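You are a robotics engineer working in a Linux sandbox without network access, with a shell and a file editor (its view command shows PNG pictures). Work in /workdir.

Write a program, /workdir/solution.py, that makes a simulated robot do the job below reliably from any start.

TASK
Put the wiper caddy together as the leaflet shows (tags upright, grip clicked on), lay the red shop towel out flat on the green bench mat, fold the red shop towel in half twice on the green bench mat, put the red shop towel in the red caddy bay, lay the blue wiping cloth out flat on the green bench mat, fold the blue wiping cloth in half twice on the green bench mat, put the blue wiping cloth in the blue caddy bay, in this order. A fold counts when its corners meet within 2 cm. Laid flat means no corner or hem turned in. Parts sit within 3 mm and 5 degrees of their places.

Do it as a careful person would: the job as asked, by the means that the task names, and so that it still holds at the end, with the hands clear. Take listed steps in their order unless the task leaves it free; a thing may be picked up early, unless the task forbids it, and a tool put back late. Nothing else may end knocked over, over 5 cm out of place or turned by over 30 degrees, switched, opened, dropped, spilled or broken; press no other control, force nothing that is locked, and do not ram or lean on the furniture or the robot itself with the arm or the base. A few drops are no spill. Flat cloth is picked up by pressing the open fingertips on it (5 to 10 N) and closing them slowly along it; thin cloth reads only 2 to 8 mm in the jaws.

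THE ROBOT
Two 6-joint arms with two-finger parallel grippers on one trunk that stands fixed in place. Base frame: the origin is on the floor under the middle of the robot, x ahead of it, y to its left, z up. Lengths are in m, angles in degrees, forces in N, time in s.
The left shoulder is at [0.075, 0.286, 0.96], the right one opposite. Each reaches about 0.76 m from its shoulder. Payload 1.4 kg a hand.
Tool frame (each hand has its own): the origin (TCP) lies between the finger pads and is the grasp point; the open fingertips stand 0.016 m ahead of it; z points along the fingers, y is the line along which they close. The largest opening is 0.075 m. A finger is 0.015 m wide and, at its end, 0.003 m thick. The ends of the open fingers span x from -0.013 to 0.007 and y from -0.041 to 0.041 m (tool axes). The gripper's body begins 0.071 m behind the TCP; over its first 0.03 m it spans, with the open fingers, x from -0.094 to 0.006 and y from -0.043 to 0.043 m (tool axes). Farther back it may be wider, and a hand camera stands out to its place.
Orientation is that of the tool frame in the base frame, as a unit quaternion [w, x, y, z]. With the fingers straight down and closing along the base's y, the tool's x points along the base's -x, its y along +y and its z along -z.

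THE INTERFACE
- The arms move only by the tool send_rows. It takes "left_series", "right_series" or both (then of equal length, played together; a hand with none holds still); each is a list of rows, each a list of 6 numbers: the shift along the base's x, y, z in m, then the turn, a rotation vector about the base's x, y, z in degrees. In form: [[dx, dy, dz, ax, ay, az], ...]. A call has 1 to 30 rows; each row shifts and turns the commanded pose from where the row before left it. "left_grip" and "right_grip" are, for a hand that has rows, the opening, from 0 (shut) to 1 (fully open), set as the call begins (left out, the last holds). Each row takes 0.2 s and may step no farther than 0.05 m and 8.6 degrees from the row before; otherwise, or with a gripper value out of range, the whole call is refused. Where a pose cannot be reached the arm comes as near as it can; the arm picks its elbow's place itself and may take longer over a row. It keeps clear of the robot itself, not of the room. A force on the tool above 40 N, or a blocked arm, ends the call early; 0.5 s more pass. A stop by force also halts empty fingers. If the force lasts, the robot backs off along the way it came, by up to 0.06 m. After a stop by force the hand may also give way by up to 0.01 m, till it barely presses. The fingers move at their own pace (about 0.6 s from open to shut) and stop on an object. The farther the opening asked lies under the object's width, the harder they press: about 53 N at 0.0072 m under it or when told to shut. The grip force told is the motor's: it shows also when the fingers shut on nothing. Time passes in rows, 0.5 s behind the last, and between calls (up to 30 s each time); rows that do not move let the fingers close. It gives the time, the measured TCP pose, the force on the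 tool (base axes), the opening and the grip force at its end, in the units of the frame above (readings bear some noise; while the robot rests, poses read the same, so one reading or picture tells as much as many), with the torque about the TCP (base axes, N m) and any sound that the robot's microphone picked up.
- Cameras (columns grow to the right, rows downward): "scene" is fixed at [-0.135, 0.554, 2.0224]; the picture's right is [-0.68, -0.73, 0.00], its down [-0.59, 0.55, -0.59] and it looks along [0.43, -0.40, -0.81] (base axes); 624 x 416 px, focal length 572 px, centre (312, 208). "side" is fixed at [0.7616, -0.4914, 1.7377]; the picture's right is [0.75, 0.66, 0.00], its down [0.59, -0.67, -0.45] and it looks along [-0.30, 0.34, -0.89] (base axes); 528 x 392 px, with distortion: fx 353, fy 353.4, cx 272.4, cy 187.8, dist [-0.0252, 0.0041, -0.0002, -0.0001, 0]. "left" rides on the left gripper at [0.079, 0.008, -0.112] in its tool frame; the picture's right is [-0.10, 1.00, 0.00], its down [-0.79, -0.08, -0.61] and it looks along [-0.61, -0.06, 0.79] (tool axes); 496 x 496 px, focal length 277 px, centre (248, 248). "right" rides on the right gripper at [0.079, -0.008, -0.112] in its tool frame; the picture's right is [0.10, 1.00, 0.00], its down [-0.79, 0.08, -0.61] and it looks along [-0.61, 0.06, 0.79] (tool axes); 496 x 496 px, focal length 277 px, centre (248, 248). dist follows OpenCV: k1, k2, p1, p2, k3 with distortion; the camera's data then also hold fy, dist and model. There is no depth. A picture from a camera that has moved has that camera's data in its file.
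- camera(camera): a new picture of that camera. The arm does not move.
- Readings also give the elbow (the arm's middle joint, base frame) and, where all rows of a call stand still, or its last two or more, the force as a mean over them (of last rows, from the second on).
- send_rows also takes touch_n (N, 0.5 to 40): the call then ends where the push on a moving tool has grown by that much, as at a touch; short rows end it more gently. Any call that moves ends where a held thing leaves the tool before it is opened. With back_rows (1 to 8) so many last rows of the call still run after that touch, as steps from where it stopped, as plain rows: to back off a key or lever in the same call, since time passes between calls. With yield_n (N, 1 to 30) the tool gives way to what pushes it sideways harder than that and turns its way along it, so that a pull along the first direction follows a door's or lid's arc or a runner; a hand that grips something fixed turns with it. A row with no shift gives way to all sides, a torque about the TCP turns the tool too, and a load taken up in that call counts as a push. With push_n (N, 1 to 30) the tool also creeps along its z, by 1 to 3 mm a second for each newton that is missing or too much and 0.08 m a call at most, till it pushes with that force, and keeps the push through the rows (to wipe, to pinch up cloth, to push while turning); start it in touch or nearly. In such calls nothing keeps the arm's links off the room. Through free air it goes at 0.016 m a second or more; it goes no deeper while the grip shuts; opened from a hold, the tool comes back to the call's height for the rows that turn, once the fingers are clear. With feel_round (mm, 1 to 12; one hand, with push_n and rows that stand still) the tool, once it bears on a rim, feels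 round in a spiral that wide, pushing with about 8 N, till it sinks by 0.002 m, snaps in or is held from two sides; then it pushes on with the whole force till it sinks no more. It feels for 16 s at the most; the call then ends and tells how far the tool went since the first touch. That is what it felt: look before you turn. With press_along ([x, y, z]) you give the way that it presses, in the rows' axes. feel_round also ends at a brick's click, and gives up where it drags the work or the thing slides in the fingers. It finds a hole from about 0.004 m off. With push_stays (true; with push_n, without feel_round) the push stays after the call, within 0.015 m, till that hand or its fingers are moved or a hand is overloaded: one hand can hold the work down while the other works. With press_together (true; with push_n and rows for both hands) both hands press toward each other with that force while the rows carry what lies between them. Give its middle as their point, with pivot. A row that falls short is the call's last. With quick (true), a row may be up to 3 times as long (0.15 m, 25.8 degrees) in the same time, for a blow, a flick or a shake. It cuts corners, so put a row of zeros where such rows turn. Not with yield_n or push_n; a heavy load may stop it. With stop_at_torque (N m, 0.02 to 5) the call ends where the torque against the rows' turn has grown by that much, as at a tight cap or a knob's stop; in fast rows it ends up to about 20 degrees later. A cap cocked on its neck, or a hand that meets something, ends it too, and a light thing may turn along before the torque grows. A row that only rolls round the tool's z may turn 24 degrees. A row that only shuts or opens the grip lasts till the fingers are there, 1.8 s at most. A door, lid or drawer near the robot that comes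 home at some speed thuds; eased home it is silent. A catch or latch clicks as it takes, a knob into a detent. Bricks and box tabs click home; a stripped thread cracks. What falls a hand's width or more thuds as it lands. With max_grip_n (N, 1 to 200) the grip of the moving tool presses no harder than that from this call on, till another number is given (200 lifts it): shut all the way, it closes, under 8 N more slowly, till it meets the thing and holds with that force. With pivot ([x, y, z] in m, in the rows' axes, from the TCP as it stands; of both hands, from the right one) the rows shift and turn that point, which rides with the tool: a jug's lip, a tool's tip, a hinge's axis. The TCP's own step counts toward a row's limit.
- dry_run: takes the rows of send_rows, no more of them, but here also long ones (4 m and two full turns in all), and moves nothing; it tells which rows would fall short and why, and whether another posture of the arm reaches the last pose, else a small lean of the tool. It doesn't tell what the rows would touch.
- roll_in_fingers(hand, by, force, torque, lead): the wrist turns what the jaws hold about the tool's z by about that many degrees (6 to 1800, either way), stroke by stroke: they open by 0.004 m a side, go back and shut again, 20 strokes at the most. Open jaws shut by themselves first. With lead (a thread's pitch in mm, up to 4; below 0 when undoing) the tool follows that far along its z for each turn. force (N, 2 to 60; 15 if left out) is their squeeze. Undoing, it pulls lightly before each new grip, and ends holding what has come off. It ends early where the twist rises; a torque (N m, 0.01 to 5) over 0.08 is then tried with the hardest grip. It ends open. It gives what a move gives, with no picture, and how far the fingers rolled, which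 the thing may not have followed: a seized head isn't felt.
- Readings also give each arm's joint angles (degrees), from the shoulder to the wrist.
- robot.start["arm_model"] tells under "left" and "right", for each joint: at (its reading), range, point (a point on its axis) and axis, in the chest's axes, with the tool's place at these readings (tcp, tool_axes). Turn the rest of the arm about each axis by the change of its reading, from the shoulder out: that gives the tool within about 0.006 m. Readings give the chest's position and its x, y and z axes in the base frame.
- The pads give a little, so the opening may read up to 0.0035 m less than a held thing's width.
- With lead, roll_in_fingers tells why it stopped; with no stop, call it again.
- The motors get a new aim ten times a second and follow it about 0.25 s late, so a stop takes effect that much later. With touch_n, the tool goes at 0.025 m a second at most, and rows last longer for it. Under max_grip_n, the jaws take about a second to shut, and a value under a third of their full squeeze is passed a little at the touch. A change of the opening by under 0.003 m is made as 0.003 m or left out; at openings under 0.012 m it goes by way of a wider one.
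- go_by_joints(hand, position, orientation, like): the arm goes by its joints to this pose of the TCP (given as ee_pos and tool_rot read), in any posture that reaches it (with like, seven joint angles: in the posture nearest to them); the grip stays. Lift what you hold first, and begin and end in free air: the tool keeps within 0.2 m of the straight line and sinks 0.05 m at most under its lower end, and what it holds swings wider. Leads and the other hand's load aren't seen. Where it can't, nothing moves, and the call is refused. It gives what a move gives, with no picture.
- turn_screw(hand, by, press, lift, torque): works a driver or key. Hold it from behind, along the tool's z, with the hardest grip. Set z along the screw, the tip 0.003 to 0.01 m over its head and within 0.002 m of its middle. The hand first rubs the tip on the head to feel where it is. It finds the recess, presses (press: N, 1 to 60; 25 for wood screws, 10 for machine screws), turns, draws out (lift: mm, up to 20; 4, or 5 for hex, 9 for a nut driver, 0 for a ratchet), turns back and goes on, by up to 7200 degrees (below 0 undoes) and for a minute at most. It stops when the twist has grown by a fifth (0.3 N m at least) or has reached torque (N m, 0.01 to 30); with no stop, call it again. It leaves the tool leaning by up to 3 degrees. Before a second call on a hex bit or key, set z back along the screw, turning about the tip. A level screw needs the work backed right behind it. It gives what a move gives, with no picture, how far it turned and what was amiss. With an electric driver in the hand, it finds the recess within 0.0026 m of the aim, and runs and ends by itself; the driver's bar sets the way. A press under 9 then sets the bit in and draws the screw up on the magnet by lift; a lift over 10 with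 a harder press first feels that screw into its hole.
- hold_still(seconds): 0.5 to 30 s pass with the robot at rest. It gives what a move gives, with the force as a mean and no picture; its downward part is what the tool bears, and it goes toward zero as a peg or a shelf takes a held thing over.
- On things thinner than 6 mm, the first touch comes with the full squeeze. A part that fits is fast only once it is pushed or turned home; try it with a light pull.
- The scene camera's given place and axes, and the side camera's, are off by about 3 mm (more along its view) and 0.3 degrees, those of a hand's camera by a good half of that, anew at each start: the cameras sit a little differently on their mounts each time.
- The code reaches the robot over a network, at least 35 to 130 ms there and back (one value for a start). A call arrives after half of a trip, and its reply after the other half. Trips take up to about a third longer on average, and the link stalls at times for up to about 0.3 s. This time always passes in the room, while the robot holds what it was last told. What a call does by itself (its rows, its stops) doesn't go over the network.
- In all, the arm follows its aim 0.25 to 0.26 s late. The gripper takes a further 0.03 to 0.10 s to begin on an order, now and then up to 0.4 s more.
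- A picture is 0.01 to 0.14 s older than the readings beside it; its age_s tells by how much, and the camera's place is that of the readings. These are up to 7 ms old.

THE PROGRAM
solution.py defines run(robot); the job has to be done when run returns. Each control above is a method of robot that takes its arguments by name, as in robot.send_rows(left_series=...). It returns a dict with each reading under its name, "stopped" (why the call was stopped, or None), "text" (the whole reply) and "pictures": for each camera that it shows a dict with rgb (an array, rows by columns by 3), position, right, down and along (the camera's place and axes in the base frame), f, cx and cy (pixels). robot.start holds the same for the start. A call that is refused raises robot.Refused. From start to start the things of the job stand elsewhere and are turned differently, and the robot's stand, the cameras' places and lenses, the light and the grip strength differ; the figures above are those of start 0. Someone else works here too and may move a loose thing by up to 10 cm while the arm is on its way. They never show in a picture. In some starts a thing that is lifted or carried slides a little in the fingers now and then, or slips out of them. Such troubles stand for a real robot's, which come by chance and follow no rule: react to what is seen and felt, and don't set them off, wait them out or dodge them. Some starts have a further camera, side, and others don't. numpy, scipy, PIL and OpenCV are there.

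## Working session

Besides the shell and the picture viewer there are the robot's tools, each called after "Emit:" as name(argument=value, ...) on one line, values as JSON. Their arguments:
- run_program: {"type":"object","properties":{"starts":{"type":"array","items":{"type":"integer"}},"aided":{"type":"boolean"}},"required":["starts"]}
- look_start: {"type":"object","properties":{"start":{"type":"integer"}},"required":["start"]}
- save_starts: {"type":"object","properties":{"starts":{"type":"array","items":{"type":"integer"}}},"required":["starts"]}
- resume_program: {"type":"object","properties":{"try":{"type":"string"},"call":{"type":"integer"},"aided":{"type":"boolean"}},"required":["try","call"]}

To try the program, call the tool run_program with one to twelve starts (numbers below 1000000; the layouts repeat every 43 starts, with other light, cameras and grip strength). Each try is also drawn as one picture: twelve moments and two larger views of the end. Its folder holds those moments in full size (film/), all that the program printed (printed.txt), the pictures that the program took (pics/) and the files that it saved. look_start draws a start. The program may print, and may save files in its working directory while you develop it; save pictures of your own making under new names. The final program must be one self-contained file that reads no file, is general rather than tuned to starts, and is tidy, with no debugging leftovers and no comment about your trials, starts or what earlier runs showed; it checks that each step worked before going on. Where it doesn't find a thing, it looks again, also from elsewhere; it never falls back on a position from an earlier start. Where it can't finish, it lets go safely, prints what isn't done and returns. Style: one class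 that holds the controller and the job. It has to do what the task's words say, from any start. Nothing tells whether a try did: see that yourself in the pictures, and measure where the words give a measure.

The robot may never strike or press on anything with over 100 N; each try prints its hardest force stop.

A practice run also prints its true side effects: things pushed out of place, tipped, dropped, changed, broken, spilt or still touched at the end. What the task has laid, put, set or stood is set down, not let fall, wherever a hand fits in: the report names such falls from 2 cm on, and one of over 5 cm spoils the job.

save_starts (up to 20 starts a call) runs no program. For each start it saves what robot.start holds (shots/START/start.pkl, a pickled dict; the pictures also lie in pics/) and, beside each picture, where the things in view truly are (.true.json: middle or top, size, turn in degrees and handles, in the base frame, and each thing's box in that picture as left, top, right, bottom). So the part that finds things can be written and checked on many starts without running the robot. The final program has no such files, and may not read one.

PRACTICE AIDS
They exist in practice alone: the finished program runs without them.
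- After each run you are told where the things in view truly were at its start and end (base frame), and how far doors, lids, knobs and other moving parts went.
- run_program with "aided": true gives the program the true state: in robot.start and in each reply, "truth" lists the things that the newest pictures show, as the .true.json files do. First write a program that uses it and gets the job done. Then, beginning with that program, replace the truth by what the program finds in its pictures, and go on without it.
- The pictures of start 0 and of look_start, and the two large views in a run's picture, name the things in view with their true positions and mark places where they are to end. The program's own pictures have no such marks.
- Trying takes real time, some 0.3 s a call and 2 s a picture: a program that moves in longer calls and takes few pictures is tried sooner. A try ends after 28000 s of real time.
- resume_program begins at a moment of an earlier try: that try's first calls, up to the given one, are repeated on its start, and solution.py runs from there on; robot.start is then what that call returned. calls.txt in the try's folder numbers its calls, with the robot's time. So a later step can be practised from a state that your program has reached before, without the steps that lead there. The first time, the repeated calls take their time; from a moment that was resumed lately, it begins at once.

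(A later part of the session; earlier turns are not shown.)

```bash
cd /workdir && cat src/20_core.py
```

```text
class CaddyJob:
    """The controller for both arms, and the job that it does with them."""

    def __init__(self, robot):
        self.robot = robot
        self.reading = robot.start
        self.bench = (BENCH_HEIGHT * Z, np.eye(3))
        self.caddy = self.leaflet = None
        self.parts = {}
        self.overview = []
        self.command = {hand: self.read_pose(hand) for hand in HANDS}
        self.joints = {hand: arm_joints(hand, self.command[hand])[0] for hand in HANDS}
        self.play = {hand: np.zeros(6) for hand in HANDS}
        self.error = {hand: np.zeros(len(ERROR_SPREAD)) for hand in HANDS}
        self.doubt = {hand: np.diag(ERROR_SPREAD ** 2) for hand in HANDS}
        self.mount_shift = {hand: np.zeros(3) for hand in HANDS}
        self.mount = {hand: compose(inverse(self.read_pose(hand)), self.given_camera(robot.start['pictures'][hand]))
                      for hand in HANDS}
        self.gains = dict.fromkeys(robot.start['pictures'])
        self.fixed = {name: None for name in robot.start['pictures'] if name not in HANDS}

    # ------------------------------------------------------------ where the hands are

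    def read_pose(self, hand):
        """The tool's pose in the base frame as the motors tell it."""
        w, x, y, z = self.reading[hand + '_tool_rot']
        return np.array(self.reading[hand + '_ee_pos'], float), Rotation.from_quat([x, y, z, w]).as_matrix()

    def to_bench(self, hand, pose):
        """Where the tool truly is when the motors read this pose."""
        error = error_terms(hand, pose, self.play[hand]) @ self.error[hand]
        return compose(inverse(self.bench), nudged(pose, error))

    def to_motors(self, hand, pose, rounds=2):
        """What the motors read when the tool truly has this pose."""
        read = true = compose(self.bench, pose)
        for _ in range(rounds):
            read = nudged(true, -error_terms(hand, read, self.play[hand]) @ self.error[hand])
        return read

    def pose(self, hand):
        return self.to_bench(hand, self.read_pose(hand))

    def aim(self, hand):
        return self.to_bench(hand, self.command[hand])

    def opening(self, hand):
        return self.reading[hand + '_opening']

    def shoulder(self, hand):
        return carried(inverse(self.bench), ARM_FOOT * [1, SIDE[hand], 1])

    def bearing(self, hand, point):
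        return heading(point - self.shoulder(hand))

    def room(self, hand, pose):
        """The least room, in degrees, that a joint has left at this pose."""
        return np.degrees(arm_joints(hand, self.to_motors(hand, pose, 1))[1])

    def within_reach(self, hand, pose, room=2.0, ahead=0.0):
        """The pose, leaning toward or away from the shoulder as little as the arm needs,
        about the point that lies so far ahead of the TCP."""
        read = self.to_motors(hand, pose, 1)
        axis = np.radians(toward(self.bearing(hand, pose[0] - pose[1] @ WRIST_TO_TCP) - 90))
        best = -np.inf, 0
        for lean in sorted(range(-40, 91, 2), key=abs):
            leaning = nudged(read, np.r_[0, 0, 0, lean * self.bench[1] @ axis], carried(read, ahead * Z))
            left = np.degrees(arm_joints(hand, leaning)[1])
            if left >= min(room, best[0] + 0.5):
                best = left, lean
            if left >= room:
                break
        return nudged(pose, np.r_[0, 0, 0, best[1] * axis], carried(pose, ahead * Z))

    def balls(self, hand, pose):
        centres, radii = arm_balls(hand, compose(self.bench, pose))
        return carried(inverse(self.bench), centres), radii

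    def trunk_gap(self, hand, pose):
        centres, radii = arm_balls(hand, compose(self.bench, pose))
        return (np.maximum(centres[:, 0] - TRUNK_FRONT, centres[:, 2] - TRUNK_TOP) - radii)[:len(HAND_BALLS) + 2].min()

    def pushing(self, hand, pose, force):
        """The command under which the soft joints hold this pose while the fingertips exert the force."""
        axes, points, tool = arm_axes(hand, arm_joints(hand, self.to_motors(hand, pose))[0])
        give = np.cross(axes, carried(tool, FINGERTIP * Z) - points) @ (self.bench[1] @ force) / JOINT_STIFFNESS
        return self.to_bench(hand, nudged(tool, give @ np.c_[np.cross(axes, tool[0] - points), axes]))

    def arm_gap(self, poses):
        """The least distance between the two arms; a hand that is not named stays where it is."""
        return ball_gap(*[self.balls(hand, poses.get(hand) or self.pose(hand)) for hand in HANDS])

    def clear_of_each_other(self, poses):
        """The poses, leaning apart about their fingertips as little as the arms need."""
        for lean in range(0, 50, 2):
            leaning = {hand: nudged(pose, np.r_[0, 0, 0, np.radians(lean) * toward(-90 - 75 * SIDE[hand])],
                                    carried(pose, FINGERTIP * Z)) for hand, pose in poses.items()}
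            if self.arm_gap(leaning) > 0.012:
                return leaning
        return poses

    def reach_down(self, hand, point, yaw=None, room=4.0):
        """The most upright pose at a point; the yaw follows the arm unless it is given."""
        point = np.asarray(point, float)
        yaw = self.bearing(hand, point) if yaw is None else yaw
        return self.within_reach(hand, (point, hand_rotation(yaw)), room)

    def tips(self, hand):
        return carried(self.pose(hand), FINGERTIP * Z)

    def tips_pose(self, hand, point, rotation):
        """A pose with the fingertips at a point, as near the rotation as the arm can reach."""
        return self.within_reach(hand, (point - FINGERTIP * rotation[:, 2], rotation), 4.0, FINGERTIP)

    # ------------------------------------------------------------ moving

    def send(self, paths, openings=None, **options):
        """Run the hands through poses given as the motors read them; tells whether they got through."""
        count = len(next(iter(paths.values())))
        for part in np.array_split(np.arange(count), -(-count // 30)):
            poses = {hand: [self.command[hand]] + [path[i] for i in part] for hand, path in paths.items()}
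            arguments = dict(options)
            for hand, path in poses.items():
                arguments[hand + '_series'] = [np.r_[b[0] - a[0], np.degrees(to_rotvec(b[1] @ a[1].T))].tolist()
                                               for a, b in zip(path, path[1:])]
            for hand, width in (openings or {}).items():
                arguments[hand + '_grip'] = float(np.clip(width / FULL_OPENING, 0, 1))
            self.note(self.robot.send_rows(**arguments))
            short = re.search(r'\brows? (\d+)', self.reading['text'])
            for hand, path in poses.items():
                if 'lies on the row' in self.reading['text']:
                    line = [nudged(a, share * np.r_[b[0] - a[0], to_rotvec(b[1] @ a[1].T)])
                            for a, b in zip(path, path[1:]) for share in np.linspace(0, 1, 21)]
                    self.command[hand] = min(line, key=lambda pose: length(pose[0] - self.reading[hand + '_ee_pos']))
                elif self.reading['stopped'] or hand + ' hand out of reach' in self.reading['text']:
                    self.command[hand] = self.read_pose(hand)
                else:
                    self.command[hand] = path[min(int(short.group(1)), len(part))] if short else path[-1]
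            if self.reading['stopped'] or short:
                return False
        return True

    def note(self, reading):
        """Take in a reading, and follow on which side of its backlash each joint lies."""
        self.reading = reading
        for hand in HANDS:
            q = arm_joints(hand, self.read_pose(hand))[0]
            self.play[hand] = np.clip(self.play[hand] + (q - self.joints[hand]) / 0.004, -1, 1)
            self.joints[hand] = q

    def wrist_state(self, hand, pose):
        """Swing and yaw of a pose, the yaw counted so that the wrist never has to pass its stop."""
        swing, yaw = swing_and_yaw(pose[1])
        middle = self.bearing(hand, pose[0] - pose[1] @ WRIST_TO_TCP)
        return np.r_[np.degrees(swing), middle + wrap(yaw - middle)]

    def move(self, goals, speed=0.2, spin=38.0, openings=None, rest=0, **options):
        """Move each hand in straight lines to its pose, or through its list of poses."""
        routes = {hand: [self.aim(hand)] + (goal if isinstance(goal, list) else [goal]) for hand, goal in goals.items()}
        paths = {hand: [] for hand in routes}
        for leg in range(len(next(iter(routes.values()))) - 1):
            ends = {hand: [np.r_[pose[0], self.wrist_state(hand, pose)] for pose in route[leg:leg + 2]]
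                    for hand, route in routes.items()}
            seconds = max(max(length(b[:3] - a[:3]) / speed, length(b[3:] - a[3:]) / spin) for a, b in ends.values())
            rows = int(seconds / 0.2 + 0.98) or 1
            for row in range(rows):
                poses = {}
                for hand, (a, b) in ends.items():
                    state = a + (b - a) * (row + 1) / rows
                    rotation = from_rotvec(np.radians(state[3:6])) @ hand_rotation(state[6])
                    out = (state[:3] - self.shoulder(hand)) * [1, 1, 0]
                    position = state[:3] + max(0, NEAREST_REACH - length(out)) * unit(out)
                    poses[hand] = self.within_reach(hand, (position, rotation), 1.0)
                for hand, pose in self.clear_of_each_other(poses).items():
                    paths[hand].append(self.inside_stops(hand, self.to_motors(hand, pose)))
        paths = self.subdivided(paths, 3 if options.get('quick') else 1)
        return self.send({hand: path + path[-1:] * rest for hand, path in paths.items()}, openings, **options)

    @staticmethod
    def inside_stops(hand, pose):
        q, room = arm_joints(hand, pose)
        return pose if room >= 0 else arm_axes(hand, np.clip(q, *JOINT_RANGE.T))[2]

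    def move_on(self, goals, **options):
        """A short move that allows for how far each tool now trails its command."""
        trail = {hand: twist_between(self.pose(hand), self.aim(hand)) for hand in goals}
        return self.move({hand: [nudged(pose, trail[hand]) for pose in (goal if isinstance(goal, list) else [goal])]
                          for hand, goal in goals.items()}, **options)

    def subdivided(self, paths, allowance):
        """The paths with further rows put in wherever a step is too long for one."""
        last = {hand: self.command[hand] for hand in paths}
        finer = {hand: [] for hand in paths}
        for poses in zip(*paths.values()):
            steps = {hand: np.r_[pose[0] - last[hand][0], to_rotvec(pose[1] @ last[hand][1].T)]
                     for hand, pose in zip(paths, poses)}
            rows = 1 + int(max(max(length(s[:3]) / 0.049, length(s[3:]) / 0.148) for s in steps.values()) / allowance)
            for hand, step in steps.items():
                finer[hand] += [nudged(last[hand], step * (row + 1) / rows) for row in range(rows)]
                last[hand] = finer[hand][-1]
        return finer

    def shift(self, hands, shift, **options):
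        return self.move({hand: shifted(self.aim(hand), shift) for hand in hands}, **options)

    def set_fingers(self, openings, rows=1, **options):
        return self.send({hand: [self.command[hand]] * rows for hand in openings}, openings, **options)

    def park_pose(self, hand):
        return self.reach_down(hand, at_height(self.shoulder(hand) + 0.24 * toward(35 * SIDE[hand]), 0.25))

    def park(self, *hands):
        self.move({hand: self.park_pose(hand) for hand in hands})

    # ------------------------------------------------------------ seeing

    @staticmethod
    def given_camera(picture):
        axes = np.array([picture['right'], picture['down'], picture['along']], float).T
        return np.array(picture['position'], float), Rotation.from_matrix(axes).as_matrix()

    def make_view(self, name, picture):
        """A picture with its colour masks and the best known place of its camera."""
        lens = picture.get('dist')
        if self.gains[name] is None:
            self.gains[name] = white_balance(picture['rgb'])
        image = picture['rgb'].astype(np.float32) * (1 if self.gains[name] is None else self.gains[name])
        view = {'name': name, 'image': image, **colour_masks(image),
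                'focus': np.array([picture['f'], picture.get('fy', picture['f'])], float),
                'centre': np.array([picture['cx'], picture['cy']], float) - 0.5,
                'lens': np.zeros(2) if lens is None else np.array(lens[:2], float)}
        if name in HANDS:
            view['tool'] = self.to_bench(name, compose(self.given_camera(picture), inverse(self.mount[name])))
            view['camera'] = compose(view['tool'], shifted(self.mount[name], self.mount_shift[name]))
        else:
            view['camera'] = self.fixed[name] or compose(inverse(self.bench), self.given_camera(picture))
        balls = [ball for hand in HANDS if hand != name for ball in zip(*self.balls(hand, self.pose(hand)))]
        view['clear'] = 1 - hidden_pixels(view, self.opening(name) if name in HANDS else 0, balls)
        return view

    def picture(self, name):
        return self.make_view(name, self.robot.camera(camera=name)['pictures'][name])

    def look(self, hand):
        """A picture from a hand, placed by the mat and the caddy in it; the arm's error is learnt from that."""
        view = self.picture(hand)
        if length(self.read_pose(hand)[0] - self.command[hand][0]) > 0.016:
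            self.command[hand] = self.read_pose(hand)
        terms = error_terms(hand, self.read_pose(hand), self.play[hand])
        terms = np.kron(np.eye(2), self.bench[1].T) @ terms
        covariance = terms @ self.doubt[hand] @ terms.T + np.diag(POSE_NOISE ** 2)
        twist, information = self.register(view, view['tool'][0], covariance)
        view['tool'] = nudged(view['tool'], twist)
        spread = self.doubt[hand] @ terms.T
        self.error[hand] = self.error[hand] + spread @ np.linalg.solve(covariance, twist)
        gain = np.linalg.solve(np.eye(6) + information @ covariance, information)
        self.doubt[hand] = self.doubt[hand] - spread @ ((gain + gain.T) / 2) @ spread.T
        return view

    def open_edges(self, view, colour):
        """The outline points of a colour that the caddy's walls and parts do not cause."""
        pixels = outline_points(view, view[colour])
        if self.caddy is None or not len(pixels):
            return pixels
        parts = covered(view, [box_corners(place, PART_SIZE[name]) for name, place in self.parts.items()])
        pixels = pixels[sample(parts, pixels) == 0]
        at_rim = carried(inverse(self.caddy), on_plane(view, pixels, CADDY_TOP))[:, :2]
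        outside = (abs(at_rim) - CADDY_HALF).max(1)
        return pixels[outside > 0.015] if colour == 'green' else pixels[outside < -0.012]

    def register(self, view, about, covariance):
        """Fit the camera's place, and the caddy's, to the edges of the mat and the bays' coloured floors."""
        edges = {colour: self.open_edges(view, colour) for colour in ('green', 'red', 'blue')}

        def misfit(x):
            camera = nudged(view['camera'], x[:6], about)
            off = [rectangle_misfit(view, edges['green'], camera, (MAT_TOP * Z, np.eye(3)), MAT_HALF)]
            for colour in BAY_X if self.caddy else ():
                caddy = nudged(self.caddy, np.array([x[6], x[7], 0, 0, 0, x[8]]))
                patch = compose(caddy, (np.array([BAY_X[colour], 0, PATCH_TOP]), np.eye(3)))
                off.append(rectangle_misfit(view, edges[colour], camera, patch, PATCH_HALF) + 0.2)
            return np.concatenate(off)

        joint = np.diag(np.r_[np.zeros(6), 0.002, 0.002, 0.01] ** 2)
        joint[:6, :6] = covariance
        widest = max(4.0, 1.5 * view['focus'][0] * np.sqrt(np.diag(covariance)[3:].max()))
        scales = np.r_[np.geomspace(widest, 0.7, int(4 * np.log(widest / 0.7))), 0.7]
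        x, information, off = robust_fit(misfit, joint, scales)
        view['support'] = int((abs(off) < 1).sum())
        view['caddy moved'] = np.sign(abs(off[len(edges['green']):]) - 1.5).sum() > 25
        if view['support'] < 40:
            return np.zeros(6), np.zeros((6, 6))
        view['camera'] = nudged(view['camera'], x[:6], about)
        if self.caddy:
            self.caddy = nudged(self.caddy, np.array([x[6], x[7], 0, 0, 0, x[8]]))
        loose = information[6:, 6:] + np.linalg.inv(joint[6:, 6:])
        return x[:6], information[:6, :6] - information[:6, 6:] @ np.linalg.solve(loose, information[6:, :6])

    @staticmethod
    def match_rectangles(views, rectangles, low, high, yaws):
        """The level pose that best lays coloured rectangles (colour, x of the middle, half size)
        over what the views show, and the share of them that is seen."""
        step = 0.006
        grid = level_grid(low, high, step, PATCH_TOP)
        seen = {colour: np.max([sample(view[colour], project(view, grid)) for view in views], 0).astype(np.float32)
                for colour, _, _ in rectangles}
        around = level_grid([-0.27, -0.27], [0.271, 0.271], step, 0.0)
        best = None
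        for yaw in yaws:
            score = 0
            for colour, middle, half in rectangles:
                off = (abs((around @ turn(Z, yaw))[..., :2] - [middle, 0]) - half).max(-1)
                kernel = (off < 0) - 0.5 * ((off >= 0) & (off < 0.025))
                score = score + cv2.filter2D(seen[colour], -1, kernel / (off < 0).sum(), borderType=cv2.BORDER_CONSTANT)
            if best is None or score.max() > best[0]:
                best = score.max(), at_height(grid.reshape(-1, 3)[score.argmax()], 0.0), turn(Z, yaw)
        return best[1:], best[0] / len(rectangles)

    def find_mat(self):
        """Set the bench frame on the green mat."""
        views = [self.picture(name) for name in self.fixed]
        for attempt in range(4):
            mat, share = self.match_rectangles(views, [('green', 0.0, MAT_HALF)], (0.0, -0.9), (1.0, 0.9), range(-42, 43, 3))
            if share > 0.75:
                break
            hand = HANDS[attempt % 2]
            self.move({hand: self.reach_down(hand, [0.35, 0.1 * SIDE[hand] * (attempt // 2 * 2 + 1), 0.36])})
            views.append(self.picture(hand))
            self.park(hand)
        else:
            raise RuntimeError('the green mat is not to be seen')
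        edges = [outline_points(view, view['green'], 2) for view in views]

        def place(x):
            return nudged(mat, np.array([x[0], x[1], 0, 0, 0, x[2]]))

        def misfit(x):
            return np.concatenate([rectangle_misfit(view, pixels, view['camera'], shifted(place(x), MAT_TOP * Z), MAT_HALF)
                                   for view, pixels in zip(views, edges)])

        self.bench = compose(self.bench, place(robust_fit(misfit, np.diag([0.02, 0.02, 0.05]) ** 2, [8, 6, 4, 4])[0]))

    def find_caddy(self):
        """Find the caddy by the coloured floors of its bays; gives a view of it."""
        bays = [(colour, x, PATCH_HALF) for colour, x in BAY_X.items()]
        for target in ((0.02, -0.25, 0), (0.1, -0.36, 0), (0.0, -0.14, 0)):
            self.fly({'right': self.view_pose('right', target, 0.46, 0, 14)})
            self.caddy = None
            caddy, share = self.match_rectangles([self.look('right')], bays, (-0.35, -0.7), (0.45, 0.7), range(-180, 180, 4))
            if share > 0.6:
                self.caddy = caddy
                return self.look('right')
        raise RuntimeError('the caddy is not to be seen')

    def view_pose(self, hand, target, distance, yaw=None, slant=8.0):
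        """A pose from which the hand's camera sees the target clear of the fingers, slant degrees off plumb."""
        target = np.asarray(target, float)
        yaw = self.bearing(hand, target) if yaw is None else yaw
        sight = turn(Y, -14) @ Z
        for lean in sorted(range(-45, 70, 3), key=abs):
            rotation = turn(toward(self.bearing(hand, target) - 90), lean) @ hand_rotation(yaw, slant - 14)
            pose = target - rotation @ (distance * sight + self.mount[hand][0]), rotation
            if self.room(hand, pose) > 3 and length((pose[0] - self.shoulder(hand))[:2]) > NEAREST_REACH + 0.02:
                return pose
        return self.reach_down(hand, target + (distance - 0.1) * Z)

    def calibrate(self):
        """Find the mat and the caddy, and learn each arm's and each camera's error from pictures of them."""
        self.park(*HANDS)
        self.find_mat()
        views = []
        for hand in HANDS:
            ahead = self.bearing(hand, np.zeros(3))
            for target, distance, yaw, slant in (((0, 0, 0), 0.46, 0, 14), ((0.02, 0, 0), 0.36, 55, 14),
                                                 ((-0.03, 0, 0), 0.34, -55, 14), ((0, 0.12 * SIDE[hand], 0), 0.36, 0, 35)):
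                self.move({hand: self.view_pose(hand, target, distance, ahead + yaw, slant)})
                views.append(self.look(hand))
            if hand == 'left':
                self.park(hand)
        views = [views[0], views[4], self.find_caddy()]
        self.park('right')
        for name in self.fixed:
            view = self.picture(name)
            caddy = self.caddy
            self.register(view, view['camera'][0], np.diag([0.012] * 3 + [0.008] * 3) ** 2)
            self.fixed[name], self.caddy = view['camera'], caddy
            views.append(view)
        self.leaflet = search_leaflet(views)
```

```bash
cd /workdir && cat src/30_assembly.py
```

```text
    # ------------------------------------------------------------ finding and taking the parts

    def gap_to_things(self, hand, pose, opening, but=None):
        """The least distance from a hand to the caddy and the parts, and from all but its fingers to the bench."""
        centres, radii = (values[6:] for values in self.balls(hand, pose))
        jaws = jaw_points(pose, opening)
        boxes = [(compose(self.caddy, (np.array(foot), np.eye(3))), size) for foot, size in CADDY_WALLS]
        boxes += [(self.leaflet, LEAFLET_SIZE)] + [(place, PART_SIZE[name]) for name, place in self.parts.items() if name != but]
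        return min((centres[:, 2] - radii).min(),
                   *(min(box_gap(jaws, *box).min(), (box_gap(centres, *box) - radii).min()) for box in boxes))

    def fly(self, goals, height=0.15, **options):
        """Move the hands to their poses over the top of everything on the bench."""
        return self.move({hand: [(at_height(position, max(position[2], height)), rotation)
                                 for position, rotation in (self.aim(hand), goal)] + [goal]
                          for hand, goal in goals.items()}, **options)

    def find_part(self, name):
        """Search the bench for a part, and make sure of it from close by; gives the close views."""
        places = level_grid((-0.18, -0.66), (0.45, 0.2), 0.004, PART_FOOT[name]).reshape(-1, 3)
        places = places[(abs(carried(inverse(self.caddy), places)[:, :2]) - CADDY_HALF).max(1) > 0.01]
        for attempt in range(4):
            if attempt or not self.overview:
                self.overview = []
                for target, yaw in (((0.2, -0.08, 0), 20), ((0.25, -0.35, 0), -5), ((0.15, -0.48, 0), -45), ((-0.04, -0.5, 0), -75)):
                    self.fly({'right': self.view_pose('right', target, 0.4, yaw + 12 * attempt, 26)}, openings={'right': 0.0})
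                    self.overview.append(self.look('right'))
            place = search_part(name, self.overview, places)[0]
            views = self.inspect_part(name, place)
            if views:
                return views
            if attempt:
                places = places[length(places - place[0]) > 0.03]
        raise RuntimeError(f'the {name} is not to be found standing on the bench')

    def inspect_part(self, name, place):
        """Fix a part's pose from two close views; gives them, or None if the part is not there."""
        views = []
        top = carried(place, PART_SIZE[name][2] * Z)
        for off in (-45, 15):
            self.fly({'right': self.view_pose('right', top, 0.24, self.bearing('right', top) + off, 28)}, openings={'right': 0.03})
            views.append(self.look('right'))
        near = level_grid(place[0] - 0.012, place[0] + 0.012, 0.003, PART_FOOT[name]).reshape(-1, 3)
        place, match = search_part(name, views, near)
        say('INSPECT', name, match, place[0], heading(place[1][:, 0]))
        if match < PART_MATCH:
            return None
        self.parts[name] = place
        return views

    def plan_grasp(self, name):
        """The right hand's most upright pose, and its opening, for taking a part across its thickness."""
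        place, size = self.parts[name], PART_SIZE[name]
        if name == 'grip':
            choices = itertools.product(range(-24, 65, 4), range(-32, 33, 4), (0, 15, -15, 30, -30, 42, -42, 54, -54), (0, 0.015, 0.028))
        else:
            choices = itertools.product(range(-24, 67, 3), [0], range(-15, 16, 5), (0, 0.008, 0.015))
        choices = sorted(choices, key=lambda c: np.hypot(c[0], 1.5 * c[1]) + abs(c[2]) + 700 * c[3])
        for (lean, roll, skew, nearer), way in itertools.product(choices, (0, 180)):
            rotation = turn(Z, way + skew) @ turn(X, roll) @ hand_rotation(0, lean)
            overlap = {'grip': 0.009 + 0.012 * rotation[2, 2] ** 4, 'divider': 0.034}.get(name, 0.027)
            tips = at_height(0.006 * rotation[:, 2] - nearer * toward(way), size[2] - overlap)
            pose = compose(place, (tips - FINGERTIP * rotation[:, 2], rotation))
            if arm_joints('right', compose(self.bench, pose))[1] < -0.12:
                continue
            path = [pose, shifted(pose, 0.03 * Z), shifted(pose, -0.02 * pose[1][:, 2])]
            if min(self.room('right', p) for p in path) > 3:
                opening = next((width for width in np.arange(size[1] + 0.015, FULL_OPENING, 0.004)
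                                if box_gap(jaw_points(pose, width), place, size).min() > 0.003), None)
                if opening and all(self.gap_to_things('right', p, opening, name) > 0.003 for p in path):
                    say('GRASP', name, lean, roll, skew, nearer, way, round(opening, 3))
                    return pose, opening
        raise RuntimeError(f'the {name} is out of reach')

    def holds_part(self, name):
        return -0.0036 < self.opening('right') - PART_SIZE[name][1] < 0.006

    def take_part(self, name, views, wary):
        """Grasp a part and lift it clear; gives its pose in the right hand, or None if that failed.
        When wary, the hand stays off unless its last look shows the part still there."""
        grasp, opening = self.plan_grasp(name)
        back = -grasp[1][:, 2]
        self.fly({'right': shifted(grasp, 0.02 * back + 0.035 * Z)}, openings={'right': opening}, max_grip_n=200)
        views = views + [self.look('right')]
        planned = self.parts[name]
        say('LAST', fit_standing_part(name, views[-1:], planned)[1])
        if wary and fit_standing_part(name, views[-1:], planned)[1] < PART_MATCH / 2:
            return None
        place = fit_standing_part(name, views, planned)[0]
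        grasp = compose(place, compose(inverse(planned), grasp))
        self.move({'right': shifted(grasp, 0.02 * back + 0.012 * Z)}, speed=0.06)
        self.move_on({'right': grasp}, speed=0.04)
        held = compose(inverse(self.pose('right')), place)
        self.set_fingers({'right': 0.0})
        self.report(name)
        if self.holds_part(name) and abs(held[1][1, 0]) < 0.35:
            if self.shift(['right'], 0.035 * Z, speed=0.05) and self.holds_part(name):
                del self.parts[name]
                return held
        self.set_fingers({'right': self.opening('right') + 0.015})
        self.shift(['right'], 0.02 * back + 0.03 * Z, speed=0.08)
        return None

    def set_on_mat(self, name, held):
        """Set the part in the right hand down on the mat, where it can be taken from straight above."""
        place = np.array([-0.01, -0.04, MAT_TOP]), turn(Z, heading((self.aim('right')[1] @ held[1])[:, 0]))
        pose = compose(place, inverse(held))
        self.fly({'right': shifted(pose, 0.012 * Z)})
        self.move_on({'right': shifted(pose, -0.002 * Z)}, speed=0.03)
        self.set_fingers({'right': PART_SIZE[name][1] + 0.014})
        self.shift(['right'], -0.04 * pose[1][:, 2], speed=0.08)
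        self.parts[name] = place

    # ------------------------------------------------------------ putting the caddy together

    def seat_of(self, name):
        """Where a part belongs."""
        position, yaw = PART_SEAT[name]
        return compose(self.caddy, (np.array(position), turn(Z, yaw)))

    def held_for(self, place, held):
        """How the hand holds a part, counted that way round in which it best reaches a place with it."""
        across = np.sign(held[1][1, 1]) * Y
        held = held[0] * [1, 0, 1], from_rotvec(np.cross(held[1][:, 1], across)) @ held[1]
        return max((compose(held, (np.zeros(3), turn(Z, way))) for way in (0, 180)),
                   key=lambda held: self.room('right', compose(place, inverse(held))))

    def show_part(self, name, held):
        """Hold a part over the mat, and give its pose in the hand as both hands' cameras show it."""
        place = np.array([0.04, -0.07, 0.025]), np.eye(3)
        held = self.held_for(place, held)
        self.fly({'right': compose(place, inverse(held)), 'left': self.view_pose('left', place[0], 0.36, -70, 50)}, CARRY_HEIGHT)
        views = [self.look(hand) for hand in HANDS]
        self.park('left')
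        tool = views[1]['tool']
        fits = [fit_part(name, part_pieces(name), views, compose(tool, held), np.array([0.003 * k, 0.001, 0.003 * k, 0.01, 0.04 * k, 0.01]))
                for k in (1, 3)]
        say('INHAND', name, [round(float(f[1]), 2) for f in fits], *[((compose(inverse(compose(tool, held)), f[0])[0] * 1000).round(1), np.degrees(to_rotvec(compose(tool, held)[1].T @ f[0][1])).round(1)) for f in fits])
        place, match = fits[int(fits[1][1] > fits[0][1] + 0.04)]
        return compose(inverse(tool), place) if match > PART_MATCH - 0.1 else held

    def fit_in(self, name, held):
        """Carry the part in the right hand to its seat and put it in; tells whether it went in."""
        held = self.held_for(self.seat_of(name), held)
        corner, mouth = PART_SIZE[name][0] / 2 * X, PART_MOUTH[name]

        def tool(along, aside, height, rise=0.0):
            tilt = from_rotvec(rise / PART_SIZE[name][0] * Y)
            return compose(compose(self.seat_of(name), (corner + [along, aside, height] - tilt @ corner, tilt)), inverse(held))

        def offset():
            return carried(inverse(self.seat_of(name)), compose(self.pose('right'), held)[0])

        def down_to(height):
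            off = offset()
            return self.holds_part(name) and off[2] < height and abs(off[1]) < 0.0045 and abs(off[0]) < 0.0065

        self.fly({'right': tool(0, 0, mouth + 0.025)}, CARRY_HEIGHT)
        if not self.holds_part(name):
            return False
        self.parts[name] = compose(self.pose('right'), held)
        moved = self.look('right')['caddy moved']
        del self.parts[name]
        if moved:
            return False
        self.report(name, held)
        if name == 'grip':
            self.move({'right': tool(0, 0, mouth + 0.01)}, speed=0.05)
            self.move_on({'right': tool(0, 0, mouth + 0.003)}, speed=0.03)
            self.report(name, held)
            self.move_on({'right': tool(0, 0, mouth - 0.009)}, speed=0.03)
            self.report(name, held)
            rim = offset()[2]
            for along in (0, 0.0025, -0.0025, 0.005, -0.005):
                if not down_to(mouth - 0.005) and self.holds_part(name):
                    self.move({'right': [tool(along, 0.003, rim + 0.003), tool(along, 0.003, rim - 0.003),
                                         tool(along, -0.006, rim - 0.005), tool(along, 0.001, rim - 0.012)]}, speed=0.02)
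                    self.report(name, held)
            went_in = down_to(mouth - 0.005) and self.push_home(shifted(self.pose('right'), -offset()[2] * Z))
            self.report(name, held)
        else:
            lead, wall = (0.0035, 0.0) if name == 'divider' else (0.006, 0.005)
            self.move({'right': tool(-lead, wall, mouth + 0.011, 0.012)}, speed=0.05)
            self.move_on({'right': tool(-lead, wall, mouth + 0.005, 0.012)}, speed=0.03)
            self.report(name, held)
            self.move_on({'right': [tool(-lead, -wall, mouth + 0.005, 0.012), tool(-lead, -wall, mouth - 0.006, 0.012),
                                    tool(0.005, -wall, mouth - 0.006, 0.012), tool(0.004, -wall, mouth - 0.008),
                                    tool(0, 0, mouth - 0.014)]}, speed=0.02, spin=8)
            self.report(name, held)
            lowest = next(h for h in np.arange(-0.003, mouth, 0.002) if self.gap_to_things('right', tool(0, 0, h), 0.01) > 0.001)
            went_in = down_to(mouth - 0.007) and self.move({'right': tool(0, 0, lowest)}, speed=0.03) and down_to(max(lowest, 0) + 0.007)
            self.report(name, held)
        if not went_in:
            self.move({'right': tool(0, 0, mouth + 0.02)}, speed=0.04)
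        return went_in

    def push_home(self, pose):
        """Push straight down from a pose, ever harder, until a click is heard; tells whether it was."""
        for force in (14, 22, 30):
            self.move({'right': self.pushing('right', pose, -force * Z)}, speed=0.04, rest=1)
            clicked = bool(re.search(r'heard:.*(snap|click)', self.reading['text']))
            if clicked or self.reading['stopped']:
                break
        self.move({'right': pose}, speed=0.08)
        return clicked

    def off_seat(self, name):
        """How far a part is seen to be from its seat, as a twist in the seat's axes; None if it is not seen there."""
        seat, views = self.seat_of(name), []
        top = carried(seat, PART_SIZE[name][2] * Z)
        for yaw, slant in ((65, 55), (95, 50)) if 'tag' in name else ((-35, 35), (35, 35)):
            self.fly({'right': self.view_pose('right', top, 0.24, yaw, slant)}, openings={'right': 0.03})
            views.append(self.look('right'))
        place, match = fit_part(name, part_pieces(name, 0.05), views, self.seat_of(name), np.array([0.002, 0.001, 0.005, 0.01, 0.05, 0.01]))
        off = compose(inverse(self.seat_of(name)), place)
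        say('SEAT', name, round(match, 2), (off[0] * 1000).round(1), np.degrees(to_rotvec(off[1])).round(1))
        return np.r_[off[0], to_rotvec(off[1])] if match > PART_MATCH - 0.1 else None

    def assemble(self, name):
        views = self.find_part(name)
        for attempt in range(7):
            held = self.take_part(name, views, attempt % 2 == 0)
            if held and (name != 'grip' or self.pose('right')[1][2, 2] < -0.998):
                self.mark('taken')
                for again in range(4):
                    if self.fit_in(name, held):
                        self.set_fingers({'right': PART_SIZE[name][1] + 0.012})
                        self.shift(['right'], 0.05 * Z, speed=0.08)
                        self.parts[name] = self.seat_of(name)
                        return self.off_seat(name)
                    if not self.holds_part(name):
                        raise RuntimeError('DROPPED ' + name)
                    self.find_caddy()
                    held = self.show_part(name, held)
            if held:
                self.set_on_mat(name, held)
            views = self.inspect_part(name, self.parts.pop(name))
            if not views:
                self.overview = []
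                views = self.find_part(name)
```

```bash
cd /workdir && cat src/40_cloth.py src/15_parts.py dev/devtail.py exp/common.py exp/e11.py build.sh
```

```text
    # ------------------------------------------------------------ finding and pinching cloth

    def survey(self, colour):
        """The shape of a cloth on the mat, from both hands' cameras."""
        self.move({hand: self.within_reach(hand, (np.array([-0.13, 0.13 * SIDE[hand], 0.33]),
                                                  hand_rotation(-20 * SIDE[hand])), 4.0) for hand in HANDS},
                  openings=dict.fromkeys(HANDS, 0.0))
        return self.whole_cloth(colour, [self.look(hand) for hand in HANDS])

    def whole_cloth(self, colour, views):
        """The cloth's shape, with further looks at whatever part of it the views miss."""
        places = [(-0.08, 0.33), (0.17, 0.33), (0.0, 0.0), (0.05, 0.45), (0.2, 0.1)]
        for _ in range(5):
            cloth = cloth_shape(colour, views)
            if cloth and len(cloth['unseen']) < 4:
                break
            place = cloth['unseen'][len(cloth['unseen']) // 2] if cloth else places.pop(0)
            if cloth:
                place = place + 0.3 * (cloth['middle'] - place)
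            hand = 'left' if place[1] > -0.02 else 'right'
            self.move({hand: self.view_pose(hand, at_height(place, 0), 0.4), OTHER[hand]: self.park_pose(OTHER[hand])})
            views.append(self.look(hand))
        return cloth_shape(colour, views)

    def pinch_options(self, hand, cloth, target, width, yaw=None):
        """Poses with both fingertips level on the cloth near the target, best first, each with its cost."""
        options = []
        first = self.bearing(hand, at_height(target, 0)) if yaw is None else yaw
        for off in range(-165, 181, 15):
            spot = pinch_spot(cloth, target, first + off, width)
            cost = length(spot - target) / 0.012 + abs(off) / 120 + (0 if yaw is None else abs(wrap(off, 180)) / 20)
            for lean in range(-10, 51, 10):
                rotation = hand_rotation(first + off, lean)
                pose = at_height(spot, self.touch_height(rotation)) - FINGERTIP * rotation[:, 2], rotation
                if arm_joints(hand, compose(self.bench, pose))[1] > -0.2:
                    room = self.room(hand, pose)
                    if room > 3 and self.trunk_gap(hand, pose) > 0.035:
                        options.append((cost + (lean / 22) ** 2 + max(0, 12 - room) / 10, pose))
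        return sorted(options, key=lambda option: option[0])

    @staticmethod
    def touch_height(rotation):
        """The height of the fingertips' middle when their lowest edge lies on the cloth."""
        return CLOTH_TOP + max(-0.007 * rotation[2, 0], 0.013 * rotation[2, 0])

    def pinch_pair(self, cloth, targets, width, yaws):
        """The best poses for both hands to pinch near their targets with the arms apart, and their cost."""
        choices = [[(cost, pose, self.balls(hand, pose)) for cost, pose in
                    self.pinch_options(hand, cloth, targets[hand], width, yaws[hand])[:45]] for hand in HANDS]
        for left, right in sorted(itertools.product(*choices), key=lambda pair: pair[0][0] + pair[1][0]):
            if ball_gap(left[2], right[2]) > 0.03:
                return {'left': left[1], 'right': right[1]}, left[0] + right[0]
        return None, np.inf

    def holds_cloth(self, hands):
        return all(self.opening(hand) > 0.0008 for hand in hands)

    def press(self, poses, force):
        """Set the fingertips down at the poses and press on the bench."""
        trail = {hand: self.aim(hand)[0] - self.pose(hand)[0] for hand in poses}
        return self.move({hand: [shifted(pose, trail[hand]), shifted(self.pushing(hand, pose, -force * Z), trail[hand])]
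                          for hand, pose in poses.items()}, speed=0.035)

    def pinch(self, poses, width):
        """Press the open fingertips on the cloth and close them; tells whether every hand has caught it."""
        height = max(0.1, min(self.pose(hand)[0][2] for hand in poses) - 0.18)
        route = {hand: [shifted(pose, height * Z), shifted(pose, 0.012 * Z)] for hand, pose in poses.items()}
        for attempt in range(3):
            if not self.move(route, openings=dict.fromkeys(route, width + 0.006 * attempt), max_grip_n=200):
                return False
            self.press({hand: poses[hand] for hand in route}, self.force)
            self.set_fingers(dict.fromkeys(route, 0.0), max_grip_n=self.squeeze)
            route = {hand: [shifted(pose, rise * Z) for rise in (0.02, 0.03, 0.012)]
                     for hand, pose in poses.items() if not self.holds_cloth([hand])}
            if not route:
                break
            self.move({hand: path[0] for hand, path in route.items()})
        self.move({hand: shifted(pose, 0.03 * Z) for hand, pose in poses.items()}, speed=0.1)
        return self.holds_cloth(poses)

    def let_go(self, hands, width=0.03):
        self.set_fingers(dict.fromkeys(hands, width))
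        self.shift(hands, 0.08 * Z)


# ---------------------------------------------------------------- the caddy's parts

def prism(outline, half_depth):
    return np.vstack([np.add(outline, half_depth), np.subtract(outline, half_depth)])


def part_pieces(name, hidden=0.0):
    """The prisms by whose outlines a part is known, without what its lowest stretch hides.
    A part's frame has its origin under the part's middle and x along it."""
    if name == 'divider':
        return [prism([(x0, 0, z0), (x1, 0, z1)], 0.0025 * Y) for x0, z0, x1, z1 in
                ((-0.035, 0.084, 0.035, 0.084), (-0.096, 0.046, -0.05, 0.07), (0.05, 0.07, 0.096, 0.046))]
    if name == 'grip':
        half = np.array([(0, 0.008, 0), (0, 0.012, 0.0205), (0, 0.008, 0.026)])
        return [prism(np.r_[half, half[::-1] * [1, -1, 1]], 0.045 * X)]
    return [prism([(-0.03, 0, hidden), (0.03, 0, hidden), (0.03, 0, 0.07), (-0.03, 0, 0.07)], 0.002 * Y)]


def part_tone(name, view):
    """An image in which the part stands out from what is around it by about 1."""
    if name not in view:
        r, g, b = np.moveaxis(cv2.GaussianBlur(view['image'], (0, 0), 0.8) + 25, 2, 0)
        view[name] = {'divider': 4 * np.log(g), 'grip': -1.5 * np.log(np.max([r, g, b], 0)),
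                      'red tag': 1.4 * np.log(r / g), 'blue tag': 1.4 * np.log(b / r)}[name]
    return view[name]


def outline_match(name, pieces, views, poses, reach):
    """For many poses (an array of positions, one of rotations): how well the views show the part's outline there."""
    total, seen = 0, 0.15
    for view in views:
        tone, clear = part_tone(name, view), view['clear'].astype(np.float32)
        contrasts, shown, weights = [], [], []
        for piece in pieces:
            corners = project(view, poses[0][:, None] + piece @ poses[1].transpose(0, 2, 1))
            rings = np.arange(len(piece)).reshape(2, -1)
            first = corners[:, np.r_[rings.ravel(), rings[0]]]
            along = corners[:, np.r_[np.roll(rings, 1, 1).ravel(), rings[1]]] - first
            normal = unit(along[..., ::-1] * [1, -1])
            beside = normal @ corners.transpose(0, 2, 1) - (normal * first).sum(-1, keepdims=True)
            outward = (beside.max(-1) < 0.01) * 1.0 - (beside.min(-1) > -0.01)
            points = first + along * np.linspace(0.1, 0.9, 5)[:, None, None, None]
            step = reach * outward[..., None] * normal
            contrasts.append(np.tanh(sample(tone, points - step) - sample(tone, points + step)))
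            shown.append(sample(clear, points + 2 * step) * sample(clear, points - 2 * step))
            weights.append(np.sqrt(length(along)) * abs(outward))
        weights = np.hstack(weights)
        weights = np.dstack(shown) * weights / (5 * weights.sum(1, keepdims=True) + 1e-9)
        total, seen = total + (np.dstack(contrasts) * weights).sum((0, 2)), seen + weights.sum((0, 2))
    return total / seen


def fit_part(name, pieces, views, pose, spread):
    """The pose near the given one that matches the views best, and the match. The spread tells how
    far it may be off, as shifts along and turns about the part's own axes."""
    random = np.random.default_rng(0)
    middle, covariance = np.zeros(6), np.diag(np.square(spread))
    for reach in np.r_[np.linspace(3, 1.5, 6), [1.5] * 4]:
        twists = random.multivariate_normal(middle, covariance, 200, check_valid='ignore')
        poses = carried(pose, twists[:, :3]), pose[1] @ Rotation.from_rotvec(twists[:, 3:]).as_matrix()
        match = outline_match(name, pieces, views, poses, reach)
        best = np.argsort(0.002 * ((twists / np.maximum(spread, 1e-5)) ** 2).sum(1) - match)[:20]
        middle, covariance = twists[best].mean(0), np.cov(twists[best].T) + 0.15 * covariance
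    return compose(pose, (middle[:3], from_rotvec(middle[3:]))), match[best].mean()


def fit_standing_part(name, views, pose):
    pieces = part_pieces(name, STAND_DEPTH)
    return fit_part(name, pieces, views, pose, [0.003, 0.003, 0, 0, 0, 0.006 / PART_SIZE[name][0]])


def search_part(name, views, places):
    """The pose, upright at one of the places, at which the views show the part best, and the match."""
    pieces = part_pieces(name, STAND_DEPTH)
    inner = np.vstack([0.6 * piece + 0.4 * piece.mean(0) for piece in pieces])
    widest = np.ones([15 if name == 'divider' else 81] * 2, np.uint8)
    lacks = [view['clear'] * (1 - np.tanh(cv2.dilate(cv2.morphologyEx(part_tone(name, view), cv2.MORPH_TOPHAT, widest), disc(2))))
             for view in views]

    def promise(points):
        lack = np.max([sample(image, project(view, points)) for view, image in zip(views, lacks)], 0)
        return (1 - lack) * np.any([sample(view['clear'], project(view, points)) for view in views], 0)

    places = places[np.argsort(-promise(places + pieces[0].mean(0)))[:2500]]
    leads = []
    for yaw in np.arange(0, 180, 0.7 / PART_SIZE[name][0]):
        likely = places[np.argsort(-promise(places[:, None] + inner @ turn(Z, -yaw)).mean(1))[:400]]
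        match = outline_match(name, pieces, views, (likely, turn(Z, yaw)[None]), 2.5)
        leads.append((match.max(), (likely[match.argmax()], turn(Z, yaw))))
    leads.sort(key=lambda lead: -lead[0])
    return max((fit_standing_part(name, views, pose) for _, pose in leads[:4]), key=lambda fit: fit[1])


def search_leaflet(views):
    """The pose of the leaflet, which leans back beyond the mat: the middle of its lower edge, with z up along it."""
    _, width, height = LEAFLET_SIZE
    sheet = [prism([(0, -width / 2, 0), (0, width / 2, 0), (0, width / 2, height), (0, -width / 2, height)], 0.001 * X)]
    places = level_grid((0.17, -0.25), (0.42, 0.25), 0.008, 0.001).reshape(-1, 3)
    rotations = [turn(Z, yaw) @ turn(Y, LEAFLET_LEAN) for yaw in range(-24, 25, 2)]
    match = np.array([outline_match('divider', sheet, views, (places, rotation[None]), 4.0) for rotation in rotations])
    rotation, place = np.unravel_index(match.argmax(), match.shape)
    return places[place], rotations[rotation]

# ======================= development harness (not part of the final program)
import sys, pickle, time, os, traceback, builtins
sys.path.insert(0, '/workdir/dev')
from logbot import Log
np.set_printoptions(precision=4, suppress=True, linewidth=200)
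cv2.setNumThreads(1)
def say(*a):
    with open('dev.txt', 'a') as f: builtins.print(*a, file=f)
class Dev(CaddyJob):
    def __init__(self, robot):
        self.robot = Log(robot); self.reading = robot.start
        if 'right' in robot.start['pictures'] and 'left' in robot.start['pictures']: super().__init__(self.robot)
        self.t0 = time.time(); os.makedirs('st', exist_ok=True)
    def state(self): return {k: v for k, v in self.__dict__.items() if k not in ('robot', 'reading', 't0', 'overview')}
    def mark(self, name=''):
        pickle.dump(self.state(), open('st/%04d.pkl' % self.robot.n, 'wb')); say('### MARK', name, 'call', self.robot.n, 'real %.0f' % (time.time() - self.t0), 'sim', self.reading.get('time'))
    def restore(self, run, call):
        self.__dict__.update(pickle.load(open('/workdir/runs/%s/st/%04d.pkl' % (run, call), 'rb'))); self.robot.n = call; self.overview = []; self.__dict__.setdefault('parts', {}); self.__dict__.setdefault('gains', {n: np.ones(3, np.float32) for n in ('left','right','scene','side')})
    def send(self, paths, openings=None, **options):
        t = time.time(); goal = {h: p[-1] for h, p in paths.items()}; ok = super().send(paths, openings, **options); r = self.reading
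        who = [f.name for f in traceback.extract_stack()[:-1] if f.name not in ('send', 'move', 'shift', 'set_fingers')][-1]
        say(self.robot.n, who, '%dr %.0fs t=%.0f' % (len(next(iter(paths.values()))), time.time() - t, r['time']), *['| %s %s e%s F%s op %.1f/%.0f' % (h[0], (self.pose(h)[0] * 1000).round(1).tolist(), ((self.read_pose(h)[0] - goal[h][0]) * 1000).round(1).tolist(), r[h + '_ft_force'], r[h + '_opening'] * 1000, r[h + '_grip_force']) for h in paths], options or '', '' if ok else 'STOP %s' % r['stopped'])
        extra = [l for l in r['text'].split('\n') if not l.startswith(('time', 'left_', 'right_', 'chest', 'left joints', 'right joints', 'stops so far'))]
        if extra: say('    >>', extra)
        return ok
    def picture(self, name):
        view = super().picture(name); view['n'] = self.robot.n; self.keep(view); return view
    def keep(self, view):
        with open('views.pkl', 'ab') as f: pickle.dump(dict({k: v for k, v in view.items() if not (isinstance(v, np.ndarray) and v.size > 1000)}, gain=self.gains[view['name']], bench=self.bench, caddy=self.caddy, truth=dict(self.robot.truth), hands={h: (self.pose(h), self.opening(h)) for h in HANDS}), f)
    def look(self, hand):
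        before = self.pose(hand); view = super().look(hand); self.keep(view)
        say(self.robot.n, 'look', hand, 'support', view['support'], 'innov', ((view['tool'][0] - before[0]) * 1000).round(1), np.degrees(to_rotvec(view['tool'][1] @ before[1].T)).round(2), '' if not self.caddy else 'caddy %s %.2f' % ((self.caddy[0][:2] * 1000).round(1), heading(self.caddy[1][:, 0])))
        return view
    def true(self, name, key='centre'):
        return np.array(self.robot.truth[name][key]) - np.array(self.robot.truth['green bench mat']['top']) + MAT_TOP * Z
    def report(self, name, held=None):
        self.picture('right')
        t = self.robot.truth; n = {'grip': 'carry grip'}.get(name, name); o = ''
        if 'wiper caddy' in t:
            c = t['wiper caddy']; R = turn(Z, c['yaw'] + 90); p = R.T @ (np.array(t[n]['centre']) - c['centre']) + [0, 0.004, 0.025 - PART_SIZE[name][2] / 2] - PART_SEAT[name][0]
            o = 'true %s yaw %.0f tilt %s caddy %s' % ((turn(Z, -PART_SEAT[name][1]) @ p * 1000).round(0), wrap(t[n].get('yaw', 0) - c['yaw'] - 90 - PART_SEAT[name][1], 180), t[n].get('tilt'), (self.true('wiper caddy')[:2] * 1000 - [40, -301]).round())
        if held:
            b = compose(inverse(self.seat_of(name)), compose(self.pose('right'), held)); o += ' belief %s %s' % ((b[0] * 1000).round(1), np.degrees(to_rotvec(b[1])).round(1))
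        say('REPORT', self.robot.n, name, o)
NAME = {'red': 'red shop towel', 'blue': 'blue wiping cloth'}
def both(j,x,z,w,y=0,lean=12): return {h:j.tips_pose(h,np.array([x,y+SIDE[h]*w/2,z]),hand_rotation(-90*SIDE[h],lean)) for h in HANDS}
def go(j,W,**o): return j.move({h:[p[h] for p in W] for h in W[0]},**o)
def up(P,d): return {h:shifted(p,d*Z) for h,p in P.items()}
def sync(j,hands):
    for h in hands: j.command[h]=j.read_pose(h)
def top(j,col):
    cloth=j.survey(col); nm=NAME[col]; say('TOP',j.robot.n,'%.4f'%cloth['area'],j.robot.truth[nm]['lies_open'],j.true(nm,'own_corners').round(3).tolist())
    pickle.dump((j.robot.n,cloth),open('cloths.pkl','ab')); return cloth
def run(robot):
    j=Dev(robot); j.calibrate(); j.mark('cal')
    for name in PART_SIZE:
        try: say('DONE',name,j.assemble(name) is not None); j.report(name)
        except RuntimeError as e: say('ERR',e)
        j.mark(name)
    j.fly({h:j.park_pose(h) for h in HANDS}); j.mark('end')
#!/bin/bash
# usage: build.sh [experiment.py]   (no argument: the final program)
cd /workdir
if [ -n "$1" ]; then cat src/[1-8]*.py dev/devtail.py "$@" > solution.py; else cat src/*.py > solution.py; fi
cat src/[1-8]*.py > dev/lib.py
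python3 -m py_compile solution.py
```

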